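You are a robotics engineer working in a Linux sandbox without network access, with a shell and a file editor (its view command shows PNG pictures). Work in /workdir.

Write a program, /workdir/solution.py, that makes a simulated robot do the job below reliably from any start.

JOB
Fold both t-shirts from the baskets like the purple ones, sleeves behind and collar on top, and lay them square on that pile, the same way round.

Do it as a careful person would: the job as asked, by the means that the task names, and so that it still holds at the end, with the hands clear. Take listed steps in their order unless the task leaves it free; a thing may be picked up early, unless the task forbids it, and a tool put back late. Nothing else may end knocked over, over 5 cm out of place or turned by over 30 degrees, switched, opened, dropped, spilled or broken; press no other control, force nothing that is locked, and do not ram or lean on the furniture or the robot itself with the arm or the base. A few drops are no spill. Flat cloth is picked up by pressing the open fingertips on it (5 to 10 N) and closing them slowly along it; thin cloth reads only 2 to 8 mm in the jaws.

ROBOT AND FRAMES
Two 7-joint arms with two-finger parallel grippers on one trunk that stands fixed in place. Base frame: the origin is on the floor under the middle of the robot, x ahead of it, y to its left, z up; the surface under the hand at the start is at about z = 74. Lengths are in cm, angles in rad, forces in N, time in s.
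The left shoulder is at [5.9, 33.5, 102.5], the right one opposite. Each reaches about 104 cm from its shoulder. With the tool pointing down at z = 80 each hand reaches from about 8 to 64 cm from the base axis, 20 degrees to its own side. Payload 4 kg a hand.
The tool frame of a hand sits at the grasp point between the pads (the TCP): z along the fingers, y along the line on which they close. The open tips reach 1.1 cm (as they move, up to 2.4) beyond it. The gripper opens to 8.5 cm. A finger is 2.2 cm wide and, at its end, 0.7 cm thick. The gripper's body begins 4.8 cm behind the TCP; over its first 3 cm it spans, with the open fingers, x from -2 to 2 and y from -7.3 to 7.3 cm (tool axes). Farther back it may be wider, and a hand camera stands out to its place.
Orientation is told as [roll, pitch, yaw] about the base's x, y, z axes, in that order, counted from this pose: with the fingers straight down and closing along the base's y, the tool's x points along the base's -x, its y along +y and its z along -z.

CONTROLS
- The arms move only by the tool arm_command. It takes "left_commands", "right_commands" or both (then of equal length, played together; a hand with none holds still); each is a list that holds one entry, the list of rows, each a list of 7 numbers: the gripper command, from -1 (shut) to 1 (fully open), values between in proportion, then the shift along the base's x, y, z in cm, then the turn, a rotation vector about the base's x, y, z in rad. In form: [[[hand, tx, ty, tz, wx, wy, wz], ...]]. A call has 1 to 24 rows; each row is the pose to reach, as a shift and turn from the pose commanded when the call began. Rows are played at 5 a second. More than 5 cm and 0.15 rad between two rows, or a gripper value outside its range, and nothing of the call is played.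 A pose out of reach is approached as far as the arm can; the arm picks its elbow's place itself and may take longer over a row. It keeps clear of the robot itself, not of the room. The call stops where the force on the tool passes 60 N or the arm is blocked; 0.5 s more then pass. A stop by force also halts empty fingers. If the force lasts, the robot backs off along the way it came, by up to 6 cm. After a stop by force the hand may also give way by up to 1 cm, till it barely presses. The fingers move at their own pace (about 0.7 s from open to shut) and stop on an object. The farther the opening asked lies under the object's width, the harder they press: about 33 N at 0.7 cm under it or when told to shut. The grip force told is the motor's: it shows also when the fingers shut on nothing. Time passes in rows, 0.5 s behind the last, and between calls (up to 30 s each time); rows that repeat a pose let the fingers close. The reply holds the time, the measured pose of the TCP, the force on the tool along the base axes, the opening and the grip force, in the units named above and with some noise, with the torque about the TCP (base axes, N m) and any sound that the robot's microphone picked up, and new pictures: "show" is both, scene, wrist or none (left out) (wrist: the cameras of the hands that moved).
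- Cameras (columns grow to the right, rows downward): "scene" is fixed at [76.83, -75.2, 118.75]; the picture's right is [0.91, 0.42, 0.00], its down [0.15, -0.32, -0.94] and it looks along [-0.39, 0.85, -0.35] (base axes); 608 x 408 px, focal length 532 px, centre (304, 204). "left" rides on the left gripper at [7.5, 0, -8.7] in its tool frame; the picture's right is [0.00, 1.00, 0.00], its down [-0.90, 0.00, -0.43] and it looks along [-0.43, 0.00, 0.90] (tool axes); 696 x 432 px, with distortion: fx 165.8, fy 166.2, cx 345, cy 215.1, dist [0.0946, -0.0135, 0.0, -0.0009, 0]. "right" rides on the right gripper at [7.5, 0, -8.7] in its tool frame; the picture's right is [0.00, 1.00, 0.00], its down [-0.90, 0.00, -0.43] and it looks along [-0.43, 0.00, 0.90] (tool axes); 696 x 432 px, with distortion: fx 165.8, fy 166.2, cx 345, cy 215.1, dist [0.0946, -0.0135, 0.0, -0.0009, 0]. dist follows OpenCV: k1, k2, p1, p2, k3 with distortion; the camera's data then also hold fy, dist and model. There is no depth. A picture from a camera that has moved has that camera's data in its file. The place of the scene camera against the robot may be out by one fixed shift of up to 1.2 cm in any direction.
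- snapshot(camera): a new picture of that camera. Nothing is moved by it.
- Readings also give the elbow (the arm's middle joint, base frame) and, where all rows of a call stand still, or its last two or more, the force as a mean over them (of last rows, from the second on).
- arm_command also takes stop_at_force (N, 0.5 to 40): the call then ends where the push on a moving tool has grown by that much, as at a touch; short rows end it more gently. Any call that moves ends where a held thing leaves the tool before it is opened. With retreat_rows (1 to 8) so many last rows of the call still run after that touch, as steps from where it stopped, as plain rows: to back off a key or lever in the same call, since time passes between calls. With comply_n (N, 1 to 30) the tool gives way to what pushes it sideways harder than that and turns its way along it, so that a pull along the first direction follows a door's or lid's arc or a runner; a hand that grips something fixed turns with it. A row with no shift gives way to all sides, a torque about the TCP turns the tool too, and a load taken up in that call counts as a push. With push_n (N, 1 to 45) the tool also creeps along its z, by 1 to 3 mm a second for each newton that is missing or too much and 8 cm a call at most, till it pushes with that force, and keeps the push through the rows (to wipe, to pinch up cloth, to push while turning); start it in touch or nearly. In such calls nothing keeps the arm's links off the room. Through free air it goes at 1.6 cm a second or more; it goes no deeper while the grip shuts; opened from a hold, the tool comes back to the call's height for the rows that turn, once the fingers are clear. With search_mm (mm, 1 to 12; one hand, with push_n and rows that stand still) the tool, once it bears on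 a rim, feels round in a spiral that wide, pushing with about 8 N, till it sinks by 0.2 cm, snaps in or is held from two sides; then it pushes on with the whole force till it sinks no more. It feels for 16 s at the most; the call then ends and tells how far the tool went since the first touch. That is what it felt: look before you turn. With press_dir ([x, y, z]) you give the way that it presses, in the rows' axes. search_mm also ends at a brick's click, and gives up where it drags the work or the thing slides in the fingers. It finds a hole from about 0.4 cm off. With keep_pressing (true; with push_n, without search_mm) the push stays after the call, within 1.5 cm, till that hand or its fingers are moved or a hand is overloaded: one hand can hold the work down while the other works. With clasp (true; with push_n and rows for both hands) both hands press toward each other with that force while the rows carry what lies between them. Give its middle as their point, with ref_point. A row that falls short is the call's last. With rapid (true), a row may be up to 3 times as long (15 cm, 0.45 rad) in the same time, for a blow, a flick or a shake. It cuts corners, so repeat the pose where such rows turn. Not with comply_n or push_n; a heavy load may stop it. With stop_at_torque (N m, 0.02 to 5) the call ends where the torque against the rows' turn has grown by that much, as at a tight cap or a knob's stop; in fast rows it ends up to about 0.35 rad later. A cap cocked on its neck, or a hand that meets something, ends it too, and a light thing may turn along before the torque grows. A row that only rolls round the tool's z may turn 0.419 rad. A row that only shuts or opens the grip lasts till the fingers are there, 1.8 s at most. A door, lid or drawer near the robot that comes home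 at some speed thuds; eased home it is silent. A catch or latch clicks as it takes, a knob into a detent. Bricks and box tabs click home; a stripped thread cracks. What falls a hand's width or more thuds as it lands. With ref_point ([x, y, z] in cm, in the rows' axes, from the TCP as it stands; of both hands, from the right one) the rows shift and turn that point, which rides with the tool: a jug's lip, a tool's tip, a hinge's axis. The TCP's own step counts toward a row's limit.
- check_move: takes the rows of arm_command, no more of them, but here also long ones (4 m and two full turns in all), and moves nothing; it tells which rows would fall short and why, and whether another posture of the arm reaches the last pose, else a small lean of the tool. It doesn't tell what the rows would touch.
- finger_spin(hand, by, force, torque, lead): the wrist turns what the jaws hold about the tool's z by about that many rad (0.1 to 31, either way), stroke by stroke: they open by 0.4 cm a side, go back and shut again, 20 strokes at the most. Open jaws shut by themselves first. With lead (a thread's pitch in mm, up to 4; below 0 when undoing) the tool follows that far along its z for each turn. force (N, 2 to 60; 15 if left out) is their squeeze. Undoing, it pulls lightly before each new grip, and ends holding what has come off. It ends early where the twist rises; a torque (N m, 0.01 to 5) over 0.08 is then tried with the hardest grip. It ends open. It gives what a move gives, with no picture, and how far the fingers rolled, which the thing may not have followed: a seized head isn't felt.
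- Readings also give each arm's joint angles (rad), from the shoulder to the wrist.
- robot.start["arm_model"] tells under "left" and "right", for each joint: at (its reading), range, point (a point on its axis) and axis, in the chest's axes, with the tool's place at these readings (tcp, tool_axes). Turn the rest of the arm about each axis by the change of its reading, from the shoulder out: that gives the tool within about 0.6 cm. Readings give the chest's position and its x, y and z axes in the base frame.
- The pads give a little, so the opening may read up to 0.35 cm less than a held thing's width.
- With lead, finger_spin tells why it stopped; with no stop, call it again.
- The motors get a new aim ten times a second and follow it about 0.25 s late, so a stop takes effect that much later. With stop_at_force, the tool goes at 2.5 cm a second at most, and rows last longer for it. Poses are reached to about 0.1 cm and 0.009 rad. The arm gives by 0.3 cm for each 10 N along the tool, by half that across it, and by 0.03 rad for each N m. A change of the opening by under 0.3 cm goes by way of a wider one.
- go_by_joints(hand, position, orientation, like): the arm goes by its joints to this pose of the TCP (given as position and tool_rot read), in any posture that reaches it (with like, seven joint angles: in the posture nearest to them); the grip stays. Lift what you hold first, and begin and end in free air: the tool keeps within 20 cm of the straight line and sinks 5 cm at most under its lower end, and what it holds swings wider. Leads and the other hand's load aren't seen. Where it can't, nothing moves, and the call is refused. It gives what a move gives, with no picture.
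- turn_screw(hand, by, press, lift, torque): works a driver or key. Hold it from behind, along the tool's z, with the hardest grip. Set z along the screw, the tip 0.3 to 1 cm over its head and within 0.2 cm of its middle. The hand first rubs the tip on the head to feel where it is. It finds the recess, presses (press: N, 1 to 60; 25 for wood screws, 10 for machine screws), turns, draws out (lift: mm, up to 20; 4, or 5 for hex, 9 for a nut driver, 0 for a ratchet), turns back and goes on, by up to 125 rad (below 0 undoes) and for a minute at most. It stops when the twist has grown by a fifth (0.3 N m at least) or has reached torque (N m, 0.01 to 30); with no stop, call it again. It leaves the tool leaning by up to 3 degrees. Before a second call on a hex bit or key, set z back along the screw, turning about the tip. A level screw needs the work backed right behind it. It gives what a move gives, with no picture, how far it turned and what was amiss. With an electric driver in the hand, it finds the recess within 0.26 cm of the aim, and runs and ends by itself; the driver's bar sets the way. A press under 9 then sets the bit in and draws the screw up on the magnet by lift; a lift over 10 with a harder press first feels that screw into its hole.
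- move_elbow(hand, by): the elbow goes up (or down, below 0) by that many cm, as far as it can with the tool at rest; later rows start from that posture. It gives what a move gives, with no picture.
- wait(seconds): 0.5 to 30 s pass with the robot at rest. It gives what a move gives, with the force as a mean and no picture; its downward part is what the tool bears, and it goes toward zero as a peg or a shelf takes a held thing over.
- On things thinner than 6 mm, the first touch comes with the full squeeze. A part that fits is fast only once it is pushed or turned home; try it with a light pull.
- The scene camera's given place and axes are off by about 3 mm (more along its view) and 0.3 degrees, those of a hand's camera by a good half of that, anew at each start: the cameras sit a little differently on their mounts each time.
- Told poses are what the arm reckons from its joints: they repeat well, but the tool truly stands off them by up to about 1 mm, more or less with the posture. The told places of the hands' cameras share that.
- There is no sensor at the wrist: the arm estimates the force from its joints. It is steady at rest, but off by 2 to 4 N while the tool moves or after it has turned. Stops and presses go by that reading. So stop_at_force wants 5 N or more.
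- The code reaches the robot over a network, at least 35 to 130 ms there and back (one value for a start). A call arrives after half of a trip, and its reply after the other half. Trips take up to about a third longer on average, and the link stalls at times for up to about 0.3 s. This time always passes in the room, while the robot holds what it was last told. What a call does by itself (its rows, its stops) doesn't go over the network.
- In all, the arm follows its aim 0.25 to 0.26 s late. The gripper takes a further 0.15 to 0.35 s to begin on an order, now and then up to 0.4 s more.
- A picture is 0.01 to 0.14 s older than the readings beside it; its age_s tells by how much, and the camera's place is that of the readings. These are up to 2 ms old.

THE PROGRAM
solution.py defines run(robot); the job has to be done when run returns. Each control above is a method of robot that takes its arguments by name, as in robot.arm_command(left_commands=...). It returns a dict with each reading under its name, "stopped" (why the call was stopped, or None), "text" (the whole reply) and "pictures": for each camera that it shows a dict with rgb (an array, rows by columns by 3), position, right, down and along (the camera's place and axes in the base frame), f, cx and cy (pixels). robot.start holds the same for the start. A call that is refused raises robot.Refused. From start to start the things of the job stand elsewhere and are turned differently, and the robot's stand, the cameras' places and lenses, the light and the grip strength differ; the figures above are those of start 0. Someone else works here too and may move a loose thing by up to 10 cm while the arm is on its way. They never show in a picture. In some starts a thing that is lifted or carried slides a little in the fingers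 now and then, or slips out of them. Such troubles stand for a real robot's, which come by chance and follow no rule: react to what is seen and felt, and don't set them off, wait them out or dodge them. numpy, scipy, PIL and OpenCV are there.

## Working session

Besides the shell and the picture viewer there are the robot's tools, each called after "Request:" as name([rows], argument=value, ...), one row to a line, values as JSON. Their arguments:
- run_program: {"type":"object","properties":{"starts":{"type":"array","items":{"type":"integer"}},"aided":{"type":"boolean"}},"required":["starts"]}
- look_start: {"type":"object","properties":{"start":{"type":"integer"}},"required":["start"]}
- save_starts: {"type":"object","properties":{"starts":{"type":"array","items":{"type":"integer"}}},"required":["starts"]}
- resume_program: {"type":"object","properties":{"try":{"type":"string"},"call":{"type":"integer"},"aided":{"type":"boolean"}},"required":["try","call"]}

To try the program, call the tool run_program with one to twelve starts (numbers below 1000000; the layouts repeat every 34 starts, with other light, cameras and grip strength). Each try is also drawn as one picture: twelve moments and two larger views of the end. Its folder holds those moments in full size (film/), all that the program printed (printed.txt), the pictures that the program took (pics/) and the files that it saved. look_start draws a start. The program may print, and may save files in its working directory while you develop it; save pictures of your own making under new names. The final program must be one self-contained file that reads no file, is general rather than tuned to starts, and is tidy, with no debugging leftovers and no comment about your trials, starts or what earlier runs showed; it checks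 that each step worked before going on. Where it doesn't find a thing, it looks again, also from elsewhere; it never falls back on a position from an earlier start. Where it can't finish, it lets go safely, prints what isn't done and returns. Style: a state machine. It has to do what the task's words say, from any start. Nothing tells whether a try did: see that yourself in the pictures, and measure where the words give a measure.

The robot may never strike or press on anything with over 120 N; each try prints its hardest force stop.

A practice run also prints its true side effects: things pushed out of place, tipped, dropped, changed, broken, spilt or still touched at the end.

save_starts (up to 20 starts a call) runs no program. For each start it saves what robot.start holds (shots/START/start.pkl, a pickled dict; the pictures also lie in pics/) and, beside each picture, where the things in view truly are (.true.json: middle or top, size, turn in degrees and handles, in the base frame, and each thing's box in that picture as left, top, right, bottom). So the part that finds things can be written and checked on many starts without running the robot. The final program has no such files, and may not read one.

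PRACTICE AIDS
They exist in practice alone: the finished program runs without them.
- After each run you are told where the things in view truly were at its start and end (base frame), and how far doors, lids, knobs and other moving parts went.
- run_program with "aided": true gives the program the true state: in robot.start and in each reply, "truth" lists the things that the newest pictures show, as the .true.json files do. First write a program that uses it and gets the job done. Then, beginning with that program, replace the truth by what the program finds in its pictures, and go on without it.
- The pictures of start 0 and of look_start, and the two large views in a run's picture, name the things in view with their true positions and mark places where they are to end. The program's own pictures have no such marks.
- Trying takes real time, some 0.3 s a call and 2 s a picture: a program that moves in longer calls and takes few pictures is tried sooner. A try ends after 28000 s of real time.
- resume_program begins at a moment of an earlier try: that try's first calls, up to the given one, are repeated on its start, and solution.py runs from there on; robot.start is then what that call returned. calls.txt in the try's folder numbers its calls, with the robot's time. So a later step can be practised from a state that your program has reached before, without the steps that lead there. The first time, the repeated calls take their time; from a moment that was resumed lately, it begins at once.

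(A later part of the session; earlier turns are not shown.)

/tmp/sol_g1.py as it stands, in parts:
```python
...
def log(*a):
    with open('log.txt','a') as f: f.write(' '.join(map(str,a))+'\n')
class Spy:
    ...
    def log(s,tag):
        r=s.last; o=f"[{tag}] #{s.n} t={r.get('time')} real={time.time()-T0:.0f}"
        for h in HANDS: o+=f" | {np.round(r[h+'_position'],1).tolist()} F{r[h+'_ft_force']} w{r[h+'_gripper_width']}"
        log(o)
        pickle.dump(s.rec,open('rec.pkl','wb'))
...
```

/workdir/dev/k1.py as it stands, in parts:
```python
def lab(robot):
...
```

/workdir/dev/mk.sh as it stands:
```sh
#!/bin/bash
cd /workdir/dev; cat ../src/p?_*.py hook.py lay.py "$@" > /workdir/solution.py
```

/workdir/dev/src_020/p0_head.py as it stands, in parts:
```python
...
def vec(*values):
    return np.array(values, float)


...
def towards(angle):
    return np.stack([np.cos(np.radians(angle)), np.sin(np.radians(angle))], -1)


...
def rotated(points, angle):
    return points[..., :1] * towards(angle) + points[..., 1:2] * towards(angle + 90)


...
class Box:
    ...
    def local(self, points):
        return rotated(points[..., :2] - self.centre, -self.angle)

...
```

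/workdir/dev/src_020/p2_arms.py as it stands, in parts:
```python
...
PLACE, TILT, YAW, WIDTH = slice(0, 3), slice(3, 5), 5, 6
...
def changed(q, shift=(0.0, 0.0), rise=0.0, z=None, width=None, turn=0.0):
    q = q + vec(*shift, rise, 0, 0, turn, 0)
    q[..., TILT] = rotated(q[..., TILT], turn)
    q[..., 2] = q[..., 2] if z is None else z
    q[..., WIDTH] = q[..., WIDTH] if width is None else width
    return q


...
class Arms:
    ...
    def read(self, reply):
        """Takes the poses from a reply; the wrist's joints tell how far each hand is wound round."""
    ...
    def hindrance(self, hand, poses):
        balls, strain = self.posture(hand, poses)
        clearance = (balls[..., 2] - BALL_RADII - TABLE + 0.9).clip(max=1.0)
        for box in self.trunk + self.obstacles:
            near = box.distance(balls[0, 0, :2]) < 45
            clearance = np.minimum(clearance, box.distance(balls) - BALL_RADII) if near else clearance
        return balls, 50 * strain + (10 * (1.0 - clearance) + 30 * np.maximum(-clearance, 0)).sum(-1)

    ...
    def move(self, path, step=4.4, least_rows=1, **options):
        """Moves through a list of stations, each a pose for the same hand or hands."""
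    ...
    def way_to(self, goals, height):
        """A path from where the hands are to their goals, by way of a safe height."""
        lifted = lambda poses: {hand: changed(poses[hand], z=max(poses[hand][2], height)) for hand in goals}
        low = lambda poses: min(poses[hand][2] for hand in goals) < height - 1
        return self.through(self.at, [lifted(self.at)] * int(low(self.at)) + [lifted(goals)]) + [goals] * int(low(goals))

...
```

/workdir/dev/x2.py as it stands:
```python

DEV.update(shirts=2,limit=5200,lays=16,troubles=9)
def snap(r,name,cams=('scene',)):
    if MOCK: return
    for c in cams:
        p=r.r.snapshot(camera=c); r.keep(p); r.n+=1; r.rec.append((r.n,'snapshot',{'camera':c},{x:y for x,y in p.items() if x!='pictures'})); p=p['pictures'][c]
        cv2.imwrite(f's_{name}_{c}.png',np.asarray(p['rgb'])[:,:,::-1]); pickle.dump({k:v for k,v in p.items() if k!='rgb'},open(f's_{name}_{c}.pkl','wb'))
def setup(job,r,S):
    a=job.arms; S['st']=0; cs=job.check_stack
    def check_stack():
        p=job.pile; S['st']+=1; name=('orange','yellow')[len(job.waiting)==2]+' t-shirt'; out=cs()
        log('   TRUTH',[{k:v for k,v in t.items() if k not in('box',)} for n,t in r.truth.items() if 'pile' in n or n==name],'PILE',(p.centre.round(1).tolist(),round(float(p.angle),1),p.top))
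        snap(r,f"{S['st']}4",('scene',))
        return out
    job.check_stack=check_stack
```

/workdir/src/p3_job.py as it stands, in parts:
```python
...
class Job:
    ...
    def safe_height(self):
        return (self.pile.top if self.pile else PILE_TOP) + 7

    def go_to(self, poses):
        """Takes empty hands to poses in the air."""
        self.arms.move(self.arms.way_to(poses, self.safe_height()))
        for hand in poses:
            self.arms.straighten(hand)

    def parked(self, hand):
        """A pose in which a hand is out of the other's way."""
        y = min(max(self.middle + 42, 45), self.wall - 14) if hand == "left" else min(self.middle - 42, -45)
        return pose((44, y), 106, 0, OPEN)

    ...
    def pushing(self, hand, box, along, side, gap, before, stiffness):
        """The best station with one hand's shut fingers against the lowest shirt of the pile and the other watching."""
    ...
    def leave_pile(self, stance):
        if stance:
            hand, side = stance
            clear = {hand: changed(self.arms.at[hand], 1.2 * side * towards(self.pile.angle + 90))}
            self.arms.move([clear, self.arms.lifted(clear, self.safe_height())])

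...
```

Request:
resume_program(try="021_start552", call=132, aided=true)

```text
start 552: the program ran to its end; ended at 345 s after 46 calls; force stops 0; side effects: club pile was pushed out of place; picture: runs/023_start552/film.png
truly, at the start (base frame, cm): yellow t-shirt middle [59.6, 65.6, 77.0], its own corners (two of the hem, then the upper outer ends) [[57.8, 66.4, 74.5], [61.2, 60.6, 74.5], [63.4, 56.9, 74.9], [53.1, 73.0, 74.5]], the middle of its top edge [59.6, 54.1, 74.5], 24% lying open; orange t-shirt middle [72.2, -6.8, 77.0], its own corners (two of the hem, then the upper outer ends) [[74.0, -7.6, 74.5], [70.8, -1.7, 74.5], [68.8, 2.0, 74.9], [78.6, -14.3, 74.5]], the middle of its top edge [72.6, 4.7, 74.5], 24% lying open; cream basket middle [60.3, 64.0, 76.0], turned -90.0 degrees; grey basket middle [71.6, -5.2, 76.0], turned -92.0 degrees
truly, at the end (base frame, cm): yellow t-shirt middle [89.3, 61.1, 79.5], its own corners (two of the hem, then the upper outer ends) [[97.3, 65.9, 79.4], [98.8, 56.0, 78.9], [90.0, 57.2, 79.5], [90.6, 64.9, 80.5]], the middle of its top edge [100.4, 59.9, 78.3], 29% lying open; orange t-shirt middle [60.0, -13.6, 77.0], its own corners (two of the hem, then the upper outer ends) [[61.7, -14.3, 74.5], [58.2, -8.5, 74.5], [56.1, -4.9, 74.9], [66.6, -20.8, 74.5]], the middle of its top edge [59.8, -2.1, 74.5], 24% lying open; folded purple t-shirt middle [91.0, 59.3, 77.1], turned -85.0 degrees; folded purple t-shirt middle [91.9, 59.1, 75.0], turned -92.0 degrees; cream basket middle [60.3, 64.0, 76.0], turned -90.0 degrees; pink kit box right side middle [51.0, -49.4, 74.1], turned to -0.0 degrees (shut 90.0, open 0.0); pink kit box right front ear middle [51.0, -38.7, 74.1], turned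 to -0.0 degrees (shut 90.0, open 0.0); pink kit box right back ear middle [51.1, -60.1, 74.1], turned to 0.0 degrees (shut 90.0, open 0.0); pink kit box middle [61.2, -49.4, 74.1], turned -180.0 degrees; pink kit box front wall middle [61.2, -38.8, 74.1], turned to -0.0 degrees (shut 90.0, open 0.0); pink kit box wall top middle [61.2, -35.9, 74.1], turned to -0.0 degrees (shut 90.0, open 0.0); pink kit box inner wall middle [61.2, -33.1, 74.1], turned to 0.0 degrees (shut 90.0, open 0.0); pink kit box back wall middle [61.2, -60.1, 74.1], turned to -0.0 degrees (shut 90.0, open 0.0); pink kit box right lid wing middle [52.1, -70.6, 74.1], turned to 0.0 degrees (shut 90.0, open 0.0); pink kit box left side middle [71.4, -49.4, 74.1], turned to -0.0 degrees (shut 90.0, open 0.0); pink kit box left front ear middle [71.4, -38.7, 74.1], turned to -0.0 degrees (shut 90.0, open 0.0)
truly, parts that move: pink kit box right side turns from 90 (shut) to 0 (open) degrees: -0 at the start, -0 to -0 on the way, -0 at the end; pink kit box right front ear turns from 90 (shut) to 0 (open) degrees: -0 at the start, -0 to -0 on the way, -0 at the end; pink kit box right back ear turns from 90 (shut) to 0 (open) degrees: 0 at the start, 0 to 0 on the way, 0 at the end; pink kit box front wall turns from 90 (shut) to 0 (open) degrees: -0 at the start, -0 to -0 on the way, -0 at the end; pink kit box wall top turns from 90 (shut) to 0 (open) degrees: -0 at the start, -0 to -0 on the way, -0 at the end; pink kit box inner wall turns from 90 (shut) to 0 (open) degrees: 0 at the start, 0 to 0 on the way, 0 at the end; pink kit box back wall turns from 90 (shut) to 0 (open) degrees: -0 at the start, -0 to -0 on the way, -0 at the end; pink kit box left side turns from 90 (shut) to 0 (open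) degrees: -0 at the start, -0 to -0 on the way, -0 at the end
```

```bash
cd /workdir/runs/023_start552; cut -c1-250 log.txt
```

```text
start keys ['left_position', 'pictures', 'arm_model']
begin                        t=291.0 real=1 top[91.1, 16.1, 77.1] 3.0 [76.1, 78.2] low[92.2, 16.3, 75.0] 0.0 [73.8, 76.2] off[[3.65, -0.46]] D[[0.0, 0.0]] F[3.1, 0.8, -0.1]
   pose [92.5, 4.7, 75.4, 56.1, 18.0, -72.0, 0.0]
engaged                      t=302.1 real=32 top[91.1, 16.1, 77.1] 3.0 [76.1, 78.2] low[92.2, 16.3, 75.0] 0.0 [73.8, 76.2] off[[3.65, -0.46]] D[[0.0, 0.0]] F[4.5, 0.8, 0.1]
side-1 8@10.049999999999999 dz0.0 t=304.4 real=62 top[90.5, 23.7, 77.1] 3.0 [76.1, 78.2] low[91.6, 23.9, 75.0] 0.0 [73.8, 76.2] off[[3.69, -0.29]] D[[0.04, 0.16]] F[6.2, 1.1, 1.7]
side-1 8@13.5 dz0.0          t=305.7 real=81 top[89.9, 31.7, 77.1] 4.0 [76.1, 78.2] low[91.2, 31.9, 75.0] 1.0 [73.8, 76.2] off[[3.62, -0.07]] D[[-0.07, 0.22]] F[4.9, 0.2, 0.2]
side-1 8@20.049999999999997 dz0.0 t=307.1 real=105 top[89.3, 39.6, 77.1] 4.0 [76.1, 78.2] low[90.5, 39.9, 75.0] 2.0 [73.8, 76.2] off[[3.54, 0.2]] D[[-0.08, 0.27]] F[6.1, 1.2, 1.4]
side-1 8@20.049999999999997 dz0.0 t=308.6 real=126 top[88.6, 47.6, 77.1] 5.0 [76.1, 78.2] low[89.9, 48.0, 75.0] 2.0 [73.8, 76.2] off[[3.58, 0.41]] D[[0.04, 0.2]] F[3.8, -0.8, -0.3]
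side-1 12@20.049999999999997 dz0.0 t=310.0 real=142 top[87.7, 59.7, 77.1] 7.0 [76.1, 78.2] low[88.9, 60.1, 75.0] 4.0 [73.8, 76.2] off[[3.52, 0.47]] D[[-0.06, 0.07]] F[4.8, 0.5, 0.9]
   pose [87.1, 71.2, 75.3, 49.5, -9.0, 52.0, 0.0]
engaged                      t=319.9 real=172 top[87.7, 59.7, 77.1] 7.0 [76.1, 78.2] low[88.9, 60.1, 75.0] 4.0 [73.8, 76.2] off[[3.54, 0.79]] D[[0.02, 0.32]] F[2.6, 2.6, -1.4]
side1 8@10.049999999999999 dz0.0 t=321.6 real=194 top[88.9, 52.0, 77.1] 3.0 [76.1, 78.2] low[89.9, 52.6, 75.0] 0.0 [73.8, 76.2] off[[3.55, 0.88]] D[[0.01, 0.09]] F[0.8, 4.7, 3.5]
side1 8@10.049999999999999 dz0.0 t=323.3 real=217 top[89.4, 44.1, 77.1] 0.0 [76.1, 78.2] low[90.3, 44.7, 75.0] -3.0 [73.8, 76.2] off[[3.55, 0.77]] D[[-0.0, -0.12]] F[1.3, 5.8, 6.0]
side1 8@13.5 dz0.0           t=324.6 real=236 top[89.3, 35.8, 77.1] -2.0 [76.1, 78.2] low[90.3, 36.4, 75.0] -5.0 [73.8, 76.2] off[[3.59, 0.74]] D[[0.04, -0.02]] F[1.0, 4.1, 5.7]
side1 8@20.049999999999997 dz0.0 t=325.7 real=252 top[88.9, 27.8, 77.1] -4.0 [76.1, 78.2] low[89.8, 28.3, 75.0] -7.0 [73.8, 76.2] off[[3.51, 0.71]] D[[-0.08, -0.03]] F[5.5, 6.7, 3.3]
side1 8@20.049999999999997 dz0.0 t=326.8 real=272 top[88.2, 19.7, 77.1] -5.0 [76.1, 78.2] low[89.1, 20.1, 75.0] -10.0 [73.8, 76.2] off[[3.53, 0.78]] D[[0.02, 0.06]] F[2.6, 6.3, 4.8]
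   pose [88.0, 8.2, 75.9, 46.1, 11.0, -80.0, 0.0]
engaged +0.6                 t=335.9 real=307 top[88.2, 19.7, 77.1] -5.0 [76.1, 78.2] low[89.1, 20.1, 75.0] -10.0 [73.8, 76.2] off[[3.52, 0.73]] D[[-0.01, -0.05]] F[4.8, -0.8, 0.5]
side-1 8@10.049999999999999 dz0.0 t=337.6 real=328 top[88.9, 27.3, 77.1] 0.0 [76.1, 78.2] low[89.7, 26.3, 75.0] -6.0 [73.8, 76.2] off[[3.43, 1.08]] D[[-0.08, 0.36]] F[4.2, -2.9, 2.6]
side-1 8@10.049999999999999 dz-0.4 t=339.1 real=350 top[89.3, 35.3, 77.1] 1.0 [76.1, 78.2] low[90.2, 34.5, 75.0] -5.0 [73.8, 76.2] off[[3.54, 1.09]] D[[0.1, 0.01]] F[4.3, -3.1, 2.8]
side-1 8@10.049999999999999 dz0.4 t=340.6 real=371 top[89.9, 43.3, 77.1] 1.0 [76.1, 78.2] low[90.7, 42.5, 75.0] -6.0 [73.8, 76.2] off[[3.44, 1.17]] D[[-0.1, 0.09]] F[3.6, -1.5, 1.7]
side-1 8@10.049999999999999 dz-0.6 t=343.1 real=400 top[90.7, 51.4, 77.1] 1.0 [76.1, 78.2] low[91.6, 50.8, 75.0] -6.0 [73.8, 76.2] off[[3.5, 1.19]] D[[0.07, 0.02]] F[3.9, 0.1, 0.4]
side-1 8@10.049999999999999 dz0.0 t=344.7 real=423 top[91.0, 59.3, 77.1] 5.0 [76.1, 78.2] low[91.9, 59.1, 75.0] -2.0 [73.8, 76.2] off[[3.52, 1.23]] D[[0.02, 0.04]] F[5.0, 0.3, 0.7]
[end] #46 t=344.7 real=423 | [89.7, 48.6, 77.0] F[5.0, 0.3, 0.7] w0.0 | [44.1, -44.9, 108.3] F[0.0, 1.2, -0.9] w8.51
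```

```bash
cd /workdir/dev; cat > k3.py <<'E'

PLANS={'024':[(-1,24,-75,.45,0),(-1,12,-75,.45,0),(-1,6,-90,.45,0),(1,9,45,.45,0),(1,24,75,.45,0),(1,15,75,.45,0),(-1,18,-75,.15,0),(-1,18,-75,.8,0),(-1,18,-105,.45,0)],
       '025':[(-1,18,-45,.45,0),(-1,18,-75,.9,-.35),(-1,30,-90,.45,0),(1,9,45,.45,0),(1,24,45,.45,0),(1,6,90,.45,0),(-1,24,-75,.9,-.35),(-1,18,-75,.2,.3),(-1,24,-60,.8,0)]}
def run(robot):
    r,job,a,look,at=lab(robot); H='left'
    look('begin')
    job.go_to({'right':job.parked('right')})
    ST={'side':0}
    def engage(side,inward,twist,z):
        gap=1.2 if side<0 else 3.0
        if ST['side']: job.leave_pile((H,ST['side']))
        keep=a.obstacles; a.obstacles=[]
        Q=np.array([at(side,0.8,gap,ah,inward,twist,z) for ah in range(0,70,2)]); c=a.hindrance(H,changed(Q,rise=1.5))[1]+a.hindrance(H,changed(Q,(0,-side*18),rise=1.5))[1]+0.1*np.arange(len(Q))
        a.obstacles=keep; q=Q[c.argmin()]; log('   pose',(side,inward,twist,z),q.round(1).tolist(),c.min().round(1))
        a.move(a.way_to({H:changed(q,z=job.pile.top+1)},job.safe_height() if side!=ST['side'] else job.pile.top+1))
        a.move([{H:q},{H:changed(q,(gap-0.1)*-side*towards(job.pile.angle+90))}],step=2.0); ST['side']=side
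    def go(d,step,dz=0.0):
        side=ST['side']; q=a.at[H].copy(); P=job.pile; want=0.8+np.clip(-side*0.25*(2-P.angle),-2,2)
        dx=np.clip(want-P.local(q)[0],-0.25*abs(d),0.25*abs(d))
        a.move([{H:changed(q,vec(dx,-side*d),rise=dz)}],step=step); look(f'side{side} {d}@{step*5:.0f} dz{dz}')
    try:
        for side,inward,twist,z,dz in PLANS[os.path.basename(os.getcwd())[:3]]:
            engage(side,inward,twist,z); look('engaged')
            go(7.5,2.01,dz); go(7.5,2.01,dz)
    except Exception: log(traceback.format_exc()[-900:])
    r.log('end')
E
bash mk.sh e9.py x2.py model.py r1.py k1.py k3.py
```

```text
(no output)
```

Request:
resume_program(try="021_start552", call=132, aided=true)

```text
start 552: the program ran to its end; ended at 329 s after 27 calls; force stops 0; side effects: club pile was pushed out of place; club pile was pushed out of place; picture: runs/024_start552/film.png
truly, at the start (base frame, cm): yellow t-shirt middle [59.6, 65.6, 77.0], its own corners (two of the hem, then the upper outer ends) [[57.8, 66.4, 74.5], [61.2, 60.6, 74.5], [63.4, 56.9, 74.9], [53.1, 73.0, 74.5]], the middle of its top edge [59.6, 54.1, 74.5], 24% lying open; orange t-shirt middle [72.2, -6.8, 77.0], its own corners (two of the hem, then the upper outer ends) [[74.0, -7.6, 74.5], [70.8, -1.7, 74.5], [68.8, 2.0, 74.9], [78.6, -14.3, 74.5]], the middle of its top edge [72.6, 4.7, 74.5], 24% lying open; cream basket middle [60.3, 64.0, 76.0], turned -90.0 degrees; grey basket middle [71.6, -5.2, 76.0], turned -92.0 degrees
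truly, at the end (base frame, cm): yellow t-shirt middle [93.8, 61.0, 78.4], its own corners (two of the hem, then the upper outer ends) [[102.5, 64.0, 77.9], [102.3, 54.3, 78.7], [93.8, 57.2, 79.0], [95.9, 64.6, 78.9]], the middle of its top edge [104.5, 57.3, 77.7], 29% lying open; orange t-shirt middle [60.0, -13.6, 77.0], its own corners (two of the hem, then the upper outer ends) [[61.7, -14.3, 74.5], [58.2, -8.5, 74.5], [56.1, -4.9, 74.9], [66.6, -20.8, 74.5]], the middle of its top edge [59.8, -2.1, 74.5], 24% lying open; folded purple t-shirt middle [95.4, 58.4, 76.3], turned -97.0 degrees; folded purple t-shirt middle [96.7, 44.0, 75.0], turned -96.0 degrees; pink kit box right side middle [51.0, -49.4, 74.1], turned to -0.0 degrees (shut 90.0, open 0.0); pink kit box right front ear middle [51.0, -38.7, 74.1], turned to -0.0 degrees (shut 90.0, open 0.0); cream basket middle [60.3, 64.0, 76.0], turned -90.0 degrees; pink kit box right back ear middle [51.1, -60.1, 74.1], turned to 0.0 degrees (shut 90.0, open 0.0); pink kit box middle [61.2, -49.4, 74.1], turned -180.0 degrees; pink kit box front wall middle [61.2, -38.8, 74.1], turned to -0.0 degrees (shut 90.0, open 0.0); pink kit box wall top middle [61.2, -35.9, 74.1], turned to -0.0 degrees (shut 90.0, open 0.0); pink kit box inner wall middle [61.2, -33.1, 74.1], turned to 0.0 degrees (shut 90.0, open 0.0); pink kit box back wall middle [61.2, -60.1, 74.1], turned to -0.0 degrees (shut 90.0, open 0.0); pink kit box right lid wing middle [52.1, -70.6, 74.1], turned to 0.0 degrees (shut 90.0, open 0.0); pink kit box left side middle [71.4, -49.4, 74.1], turned to -0.0 degrees (shut 90.0, open 0.0); pink kit box left front ear middle [71.4, -38.7, 74.1], turned to -0.0 degrees (shut 90.0, open 0.0)
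truly, parts that move: pink kit box right side turns from 90 (shut) to 0 (open) degrees: -0 at the start, -0 to -0 on the way, -0 at the end; pink kit box right front ear turns from 90 (shut) to 0 (open) degrees: -0 at the start, -0 to -0 on the way, -0 at the end; pink kit box right back ear turns from 90 (shut) to 0 (open) degrees: 0 at the start, 0 to 0 on the way, 0 at the end; pink kit box front wall turns from 90 (shut) to 0 (open) degrees: -0 at the start, -0 to -0 on the way, -0 at the end; pink kit box wall top turns from 90 (shut) to 0 (open) degrees: -0 at the start, -0 to -0 on the way, -0 at the end; pink kit box inner wall turns from 90 (shut) to 0 (open) degrees: 0 at the start, 0 to 0 on the way, 0 at the end; pink kit box back wall turns from 90 (shut) to 0 (open) degrees: -0 at the start, -0 to -0 on the way, -0 at the end; pink kit box left side turns from 90 (shut) to 0 (open) degrees: -0 at the start, -0 to -0 on the way, -0 at the end
```

```bash
cd /workdir/runs/024_start552; sed -e 's/\[76.1, 78.2\]//; s/\[73.8, 76.2\]//' log.txt | cut -c1-200
```

```text
start keys ['left_position', 'pictures', 'arm_model']
begin                        t=291.0 real=1 top[91.1, 16.1, 77.1] 3.0  low[92.2, 16.3, 75.0] 0.0  off[[3.65, -0.46]] D[[0.0, 0.0]] F[3.1, 0.8, -0.1]
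   pose (-1, 24, -75, 0.45) [92.5, 4.4, 75.5, 66.7, 27.5, -72.0, 0.0] 55.9
engaged                      t=300.4 real=15 top[91.1, 16.1, 77.1] 3.0  low[92.2, 16.3, 75.0] 0.0  off[[3.65, -0.46]] D[[0.0, 0.0]] F[7.6, -8.1, 12.9]
side-1 7.5@10 dz0            t=302.0 real=29 top[91.2, 21.9, 77.1] 1.0  low[92.3, 19.5, 75.0] -2.0  off[[3.69, -0.35]] D[[0.05, 0.11]] F[5.0, -8.8, 15.6]
side-1 7.5@10 dz0            t=303.5 real=47 top[93.0, 29.5, 77.1] -8.0  low[93.5, 25.5, 75.0] -11.0  off[[3.6, -0.47]] D[[-0.09, -0.12]] F[2.7, -7.6, 16.1]
   pose (-1, 12, -75, 0.45) [92.2, 17.8, 75.2, 43.3, 6.0, -83.0, 0.0] 2.2
engaged                      t=309.2 real=76 top[93.2, 30.0, 77.1] -9.0  low[93.8, 25.9, 75.0] -11.0  off[[3.65, -0.38]] D[[0.05, 0.09]] F[1.7, -4.3, 9.6]
side-1 7.5@10 dz0            t=310.7 real=94 top[94.3, 36.1, 77.1] -6.0  low[94.9, 30.0, 75.0] -9.0  off[[3.6, -0.17]] D[[-0.05, 0.21]] F[1.9, -4.0, 9.2]
side-1 7.5@10 dz0            t=312.2 real=118 top[95.1, 44.2, 77.0] 1.0 [73.9, 80.2] low[96.1, 34.5, 75.0] -6.0 [73.8, 76.3] off[[3.61, 0.6]] D[[0.01, 0.78]] F[2.5, -1.4, 9.5]
   pose (-1, 6, -90, 0.45) [96.1, 32.5, 75.3, 51.9, 6.9, -89.0, 0.0] 2.6
engaged                      t=317.4 real=151 top[95.2, 44.1, 77.0] 1.0 [73.9, 80.2] low[96.3, 34.5, 75.1] -6.0 [73.8, 76.4] off[[3.53, 0.71]] D[[-0.08, 0.1]] F[1.7, -4.4, 11.7]
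side-1 7.5@10 dz0            t=318.9 real=176 top[95.3, 50.4, 76.7] -5.0 [73.8, 79.5] low[96.6, 38.8, 75.1] -5.0 [73.8, 76.4] off[[3.33, 1.14]] D[[-0.2, 0.44]] F[2.9, -4.6, 10.5]
side-1 7.5@10 dz0            t=320.4 real=198 top[95.5, 58.5, 76.4] -6.0 [73.8, 78.9] low[96.9, 44.1, 75.0] -6.0  off[[3.21, 1.66]] D[[-0.12, 0.52]] F[3.7, -5.1, 7.9]
   pose (1, 9, 45, 0.45) [97.7, 71.9, 75.5, 66.7, -16.1, 39.0, 0.0] 337.9
   !! 27 arm_command None ['left hand out of reach, approached as far as the arm can: row 23 (row 23: joint 4 at its end (1 is at the shoulder); short by 1.4 cm and 0.07 rad)']
Traceback (most recent call last):
  File "solution.py", line 1637, in run
    engage(side,inward,twist,z); look('engaged')
    ~~~~~~^^^^^^^^^^^^^^^^^^^^^
  File "solution.py", line 1629, in engage
    a.move(a.way_to({H:changed(q,z=job.pile.top+1)},job.safe_height() if side!=ST['side'] else job.pile.top+1))
    ~~~~~~^^^^^^^^^^^^^^^^^^^^^^^^^^^^^^^^^^^^^^^^^^^^^^^^^^^^^^^^^^^^^^^^^^^^^^^^^^^^^^^^^^^^^^^^^^^^^^^^^^^^^
  File "solution.py", line 647, in move
    raise Trouble("a hand fell short of its pose")
<run_path>.Trouble: a hand fell short of its pose

[end] #27 t=328.6 real=218 | [95.4, 72.0, 86.3] F[3.4, 1.7, -0.7] w0.0 | [44.0, -45.0, 108.4] F[0.1, 0.2, -1.0] w8.51
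```

```bash
cd /workdir/dev; python3 - <<'E'
s=open('k3.py').read()
a=s.index("PLANS="); b=s.index("def run")
s=s[:a]+"PLANS={'025':[(-1,12,-90,.45,0),(-1,24,-75,.45,0),(-1,8,-90,.45,0),(1,9,45,.45,0),(1,24,60,.45,0),(1,24,75,.45,0),(-1,24,-75,.9,-.35),(-1,12,-75,.45,0),(-1,14,-55,.45,0)]}\n"+s[b:]
a=s.index("        keep=a.obstacles"); b=s.index("        a.move(a.way_to")
s=s[:a]+"""        st=job.pushing(H,job.pile,0.8,side,gap,a.at[H],0.0)[0][H]; ah=rotated(st[TILT],-job.pile.angle)[0]
        q=at(side,0.8,gap,min(ah,54),inward,twist,z); log('   pose',(side,inward,twist,z),q.round(1).tolist(),'own',st[3:6].round().tolist())
"""+s[b:]
open('k3.py','w').write(s)
E
bash mk.sh e9.py x2.py model.py r1.py k1.py k3.py
```

```text
(no output)
```

Request:
resume_program(try="021_start552", call=132, aided=true)

```text
start 552: the program ran to its end; ended at 385 s after 74 calls; force stops 0; side effects: club pile was pushed out of place; club pile is still touched; picture: runs/025_start552/film.png
truly, at the start (base frame, cm): yellow t-shirt middle [59.6, 65.6, 77.0], its own corners (two of the hem, then the upper outer ends) [[57.8, 66.4, 74.5], [61.2, 60.6, 74.5], [63.4, 56.9, 74.9], [53.1, 73.0, 74.5]], the middle of its top edge [59.6, 54.1, 74.5], 24% lying open; orange t-shirt middle [72.2, -6.8, 77.0], its own corners (two of the hem, then the upper outer ends) [[74.0, -7.6, 74.5], [70.8, -1.7, 74.5], [68.8, 2.0, 74.9], [78.6, -14.3, 74.5]], the middle of its top edge [72.6, 4.7, 74.5], 24% lying open; cream basket middle [60.3, 64.0, 76.0], turned -90.0 degrees; grey basket middle [71.6, -5.2, 76.0], turned -92.0 degrees
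truly, at the end (base frame, cm): yellow t-shirt middle [83.6, 60.3, 79.6], its own corners (two of the hem, then the upper outer ends) [[90.9, 65.9, 79.3], [93.5, 56.8, 79.0], [84.7, 56.9, 79.5], [84.6, 64.1, 80.5]], the middle of its top edge [95.0, 60.1, 78.3], 29% lying open; orange t-shirt middle [60.0, -13.6, 77.0], its own corners (two of the hem, then the upper outer ends) [[61.7, -14.3, 74.5], [58.2, -8.5, 74.5], [56.1, -4.9, 74.9], [66.6, -20.8, 74.5]], the middle of its top edge [59.8, -2.1, 74.5], 24% lying open; folded purple t-shirt middle [85.2, 59.5, 77.1], turned -79.0 degrees; folded purple t-shirt middle [86.3, 60.0, 75.0], turned -84.0 degrees; cream basket middle [60.3, 64.0, 76.0], turned -90.0 degrees; pink kit box right side middle [51.0, -49.4, 74.1], turned to -0.0 degrees (shut 90.0, open 0.0); pink kit box right front ear middle [51.0, -38.7, 74.1], turned to -0.0 degrees (shut 90.0, open 0.0); pink kit box right back ear middle [51.1, -60.1, 74.1], turned to 0.0 degrees (shut 90.0, open 0.0); pink kit box middle [61.2, -49.4, 74.1], turned -180.0 degrees; pink kit box front wall middle [61.2, -38.8, 74.1], turned to -0.0 degrees (shut 90.0, open 0.0); pink kit box wall top middle [61.2, -35.9, 74.1], turned to -0.0 degrees (shut 90.0, open 0.0); pink kit box inner wall middle [61.2, -33.1, 74.1], turned to 0.0 degrees (shut 90.0, open 0.0); pink kit box back wall middle [61.2, -60.1, 74.1], turned to -0.0 degrees (shut 90.0, open 0.0); pink kit box right lid wing middle [52.1, -70.6, 74.1], turned to 0.0 degrees (shut 90.0, open 0.0); pink kit box left side middle [71.4, -49.4, 74.1], turned to -0.0 degrees (shut 90.0, open 0.0); pink kit box left front ear middle [71.4, -38.7, 74.1], turned to -0.0 degrees (shut 90.0, open 0.0)
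truly, parts that move: pink kit box right side turns from 90 (shut) to 0 (open) degrees: -0 at the start, -0 to -0 on the way, -0 at the end; pink kit box right front ear turns from 90 (shut) to 0 (open) degrees: -0 at the start, -0 to -0 on the way, -0 at the end; pink kit box right back ear turns from 90 (shut) to 0 (open) degrees: 0 at the start, 0 to 0 on the way, 0 at the end; pink kit box front wall turns from 90 (shut) to 0 (open) degrees: -0 at the start, -0 to -0 on the way, -0 at the end; pink kit box wall top turns from 90 (shut) to 0 (open) degrees: -0 at the start, -0 to -0 on the way, -0 at the end; pink kit box inner wall turns from 90 (shut) to 0 (open) degrees: 0 at the start, 0 to 0 on the way, 0 at the end; pink kit box back wall turns from 90 (shut) to 0 (open) degrees: -0 at the start, -0 to -0 on the way, -0 at the end; pink kit box left side turns from 90 (shut) to 0 (open) degrees: -0 at the start, -0 to -0 on the way, -0 at the end
```

```bash
cd /workdir/runs/025_start552; sed -e 's/\[76.1, 78.2\]//; s/\[73.8, 76.2\]//' log.txt | cut -c1-200
```

```text
start keys ['left_position', 'pictures', 'arm_model']
begin                        t=291.0 real=2 top[91.1, 16.1, 77.1] 3.0  low[92.2, 16.3, 75.0] 0.0  off[[3.65, -0.46]] D[[0.0, 0.0]] F[3.1, 0.8, -0.1]
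   pose (-1, 12, -90, 0.45) [92.5, 4.4, 75.4, 53.3, 14.8, -87.0, 0.0] own [56.0, 18.0, -72.0]
engaged                      t=300.4 real=26 top[91.1, 16.1, 77.1] 3.0  low[92.2, 16.3, 75.0] 0.0  off[[3.65, -0.46]] D[[0.0, 0.0]] F[4.6, -2.0, -0.2]
side-1 7.5@10 dz0            t=301.9 real=55 top[90.6, 23.1, 77.1] 6.0  low[91.8, 23.6, 75.0] 3.0  off[[3.64, -0.27]] D[[-0.01, 0.19]] F[4.9, -1.0, 0.1]
side-1 7.5@10 dz0            t=303.4 real=84 top[89.9, 30.6, 77.1] 7.0  low[91.1, 31.2, 75.0] 4.0  off[[3.65, -0.2]] D[[0.01, 0.07]] F[4.4, -0.8, -0.3]
   pose (-1, 24, -75, 0.45) [92.1, 19.0, 75.4, 47.7, 30.0, -68.0, 0.0] own [49.0, 21.0, -68.0]
engaged                      t=310.2 real=104 top[89.9, 30.6, 77.1] 7.0  low[91.1, 31.2, 75.0] 4.0  off[[3.65, -0.2]] D[[0.0, 0.0]] F[4.9, -0.3, 0.5]
side-1 7.5@10 dz0            t=311.7 real=121 top[88.9, 37.6, 77.1] 8.0  low[90.1, 38.2, 75.0] 5.0  off[[3.66, -0.06]] D[[0.01, 0.14]] F[4.0, -0.3, 0.7]
side-1 7.5@10 dz0            t=314.0 real=141 top[87.9, 45.0, 77.1] 8.0  low[89.0, 45.6, 75.0] 5.0  off[[3.63, 0.21]] D[[-0.03, 0.27]] F[4.2, -1.7, -0.1]
   pose (-1, 8, -90, 0.45) [90.3, 33.5, 75.2, 37.5, 13.3, -82.0, 0.0] own [37.0, 20.0, -67.0]
engaged                      t=319.6 real=149 top[87.9, 45.0, 77.1] 8.0  low[89.0, 45.6, 75.0] 5.0  off[[3.63, 0.21]] D[[0.0, 0.0]] F[3.0, 1.4, -0.8]
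side-1 7.5@10 dz0            t=321.1 real=161 top[86.6, 52.0, 77.1] 10.0  low[87.7, 52.8, 75.0] 7.0  off[[3.61, 0.23]] D[[-0.02, 0.01]] F[4.7, -1.4, -0.2]
side-1 7.5@10 dz0            t=323.4 real=179 top[85.3, 59.6, 77.1] 10.0  low[86.4, 60.3, 75.0] 7.0  off[[3.61, 0.29]] D[[-0.0, 0.07]] F[4.1, -0.7, 0.1]
   pose (1, 9, 45, 0.45) [83.7, 73.1, 75.3, 51.8, -0.0, 55.0, 0.0] own [52.0, -3.0, 40.0]
engaged                      t=332.1 real=198 top[85.3, 59.6, 77.1] 10.0  low[86.4, 60.3, 75.0] 7.0  off[[3.6, 0.18]] D[[-0.0, -0.12]] F[2.0, 2.1, -1.2]
side1 7.5@10 dz0             t=334.4 real=221 top[87.0, 52.1, 77.1] 9.0  low[88.1, 52.9, 75.0] 6.0  off[[3.72, 0.15]] D[[0.12, -0.02]] F[4.8, 1.7, -1.6]
side1 7.5@10 dz0             t=335.9 real=238 top[88.7, 44.5, 77.1] 9.0  low[89.6, 45.3, 75.0] 5.0  off[[3.64, 0.08]] D[[-0.08, -0.07]] F[3.4, 1.0, -0.9]
   pose (1, 24, 60, 0.45) [87.4, 58.0, 75.2, 42.3, -17.6, 69.0, 0.0] own [41.0, -9.0, 84.0]
engaged                      t=342.5 real=251 top[88.7, 44.5, 77.1] 9.0  low[89.6, 45.3, 75.0] 5.0  off[[3.63, 0.1]] D[[-0.01, 0.02]] F[0.7, 0.2, -2.0]
side1 7.5@10 dz0             t=344.0 real=266 top[89.5, 37.5, 77.1] 3.0  low[90.2, 37.7, 75.0] -1.0  off[[3.61, 0.14]] D[[-0.01, 0.04]] F[2.1, 3.0, 1.2]
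side1 7.5@10 dz0             t=346.3 real=286 top[89.5, 29.9, 77.1] 0.0  low[90.2, 29.7, 75.0] -4.0  off[[3.62, 0.17]] D[[0.0, 0.02]] F[1.6, 2.0, -2.0]
   pose (1, 24, 75, 0.45) [90.3, 43.4, 75.2, 39.0, -24.0, 75.0, 0.0] own [39.0, -15.0, 75.0]
engaged                      t=351.5 real=296 top[89.5, 29.9, 77.1] 0.0  low[90.2, 29.7, 75.0] -4.0  off[[3.62, 0.17]] D[[0.0, 0.0]] F[1.3, 0.0, -3.2]
side1 7.5@10 dz0             t=353.0 real=309 top[89.1, 22.9, 77.1] -1.0  low[89.9, 22.5, 75.0] -5.0  off[[3.71, 0.13]] D[[0.1, -0.04]] F[1.3, 2.4, -0.5]
side1 7.5@10 dz0             t=355.2 real=326 top[88.8, 15.4, 77.1] -1.0  low[89.5, 15.0, 75.0] -5.0  off[[3.7, 0.15]] D[[-0.02, 0.02]] F[1.6, 0.8, -1.2]
   pose (-1, 24, -75, 0.9) [89.4, 3.6, 75.8, 48.4, 23.2, -76.0, 0.0] own [48.0, 14.0, -76.0]
engaged                      t=366.6 real=338 top[88.8, 15.4, 77.1] -1.0  low[89.5, 15.0, 75.0] -5.0  off[[3.7, 0.15]] D[[0.0, 0.0]] F[3.7, 1.1, -0.2]
side-1 7.5@10 dz-0.35        t=368.1 real=348 top[89.2, 22.5, 77.1] 3.0  low[90.0, 22.0, 75.0] -2.0  off[[3.6, 0.2]] D[[-0.1, 0.05]] F[4.8, -1.4, 2.3]
side-1 7.5@10 dz-0.35        t=369.7 real=362 top[89.4, 30.3, 77.1] 3.0  low[90.2, 29.9, 75.0] -2.0  off[[3.67, 0.24]] D[[0.07, 0.05]] F[3.4, -1.7, -0.2]
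   pose (-1, 12, -75, 0.45) [90.8, 18.6, 75.2, 44.3, 14.3, -72.0, 0.0] own [44.0, 17.0, -72.0]
engaged                      t=373.9 real=370 top[89.4, 30.3, 77.1] 3.0  low[90.2, 29.9, 75.0] -2.0  off[[3.67, 0.28]] D[[0.0, 0.03]] F[3.4, -0.2, -0.6]
side-1 7.5@10 dz0            t=375.4 real=385 top[88.8, 37.6, 77.1] 8.0  low[89.9, 37.8, 75.0] 3.0  off[[3.63, 0.31]] D[[-0.04, 0.04]] F[4.5, 0.5, -0.1]
side-1 7.5@10 dz0            t=376.9 real=410 top[87.7, 45.0, 77.1] 11.0  low[88.7, 45.5, 75.0] 6.0  off[[3.66, 0.32]] D[[0.03, 0.01]] F[3.5, 0.1, -0.9]
   pose (-1, 14, -55, 0.45) [90.7, 33.6, 75.2, 35.6, 21.2, -44.0, 0.0] own [35.0, 22.0, -64.0]
engaged                      t=382.3 real=424 top[87.7, 45.0, 77.1] 11.0  low[88.7, 45.5, 75.0] 6.0  off[[3.66, 0.32]] D[[0.0, 0.0]] F[3.4, 1.0, -0.4]
side-1 7.5@10 dz0            t=383.9 real=437 top[86.4, 52.0, 77.1] 12.0  low[87.4, 52.5, 75.0] 7.0  off[[3.6, 0.44]] D[[-0.06, 0.12]] F[4.5, -2.5, 2.2]
side-1 7.5@10 dz0            t=385.3 real=455 top[85.2, 59.5, 77.1] 11.0  low[86.3, 60.0, 75.0] 6.0  off[[3.67, 0.47]] D[[0.07, 0.03]] F[5.0, -1.6, 3.0]
[end] #74 t=385.3 real=455 | [85.9, 48.7, 77.3] F[5.0, -1.6, 3.0] w0.0 | [44.0, -45.0, 108.4] F[1.0, -1.4, 1.0] w8.51
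```

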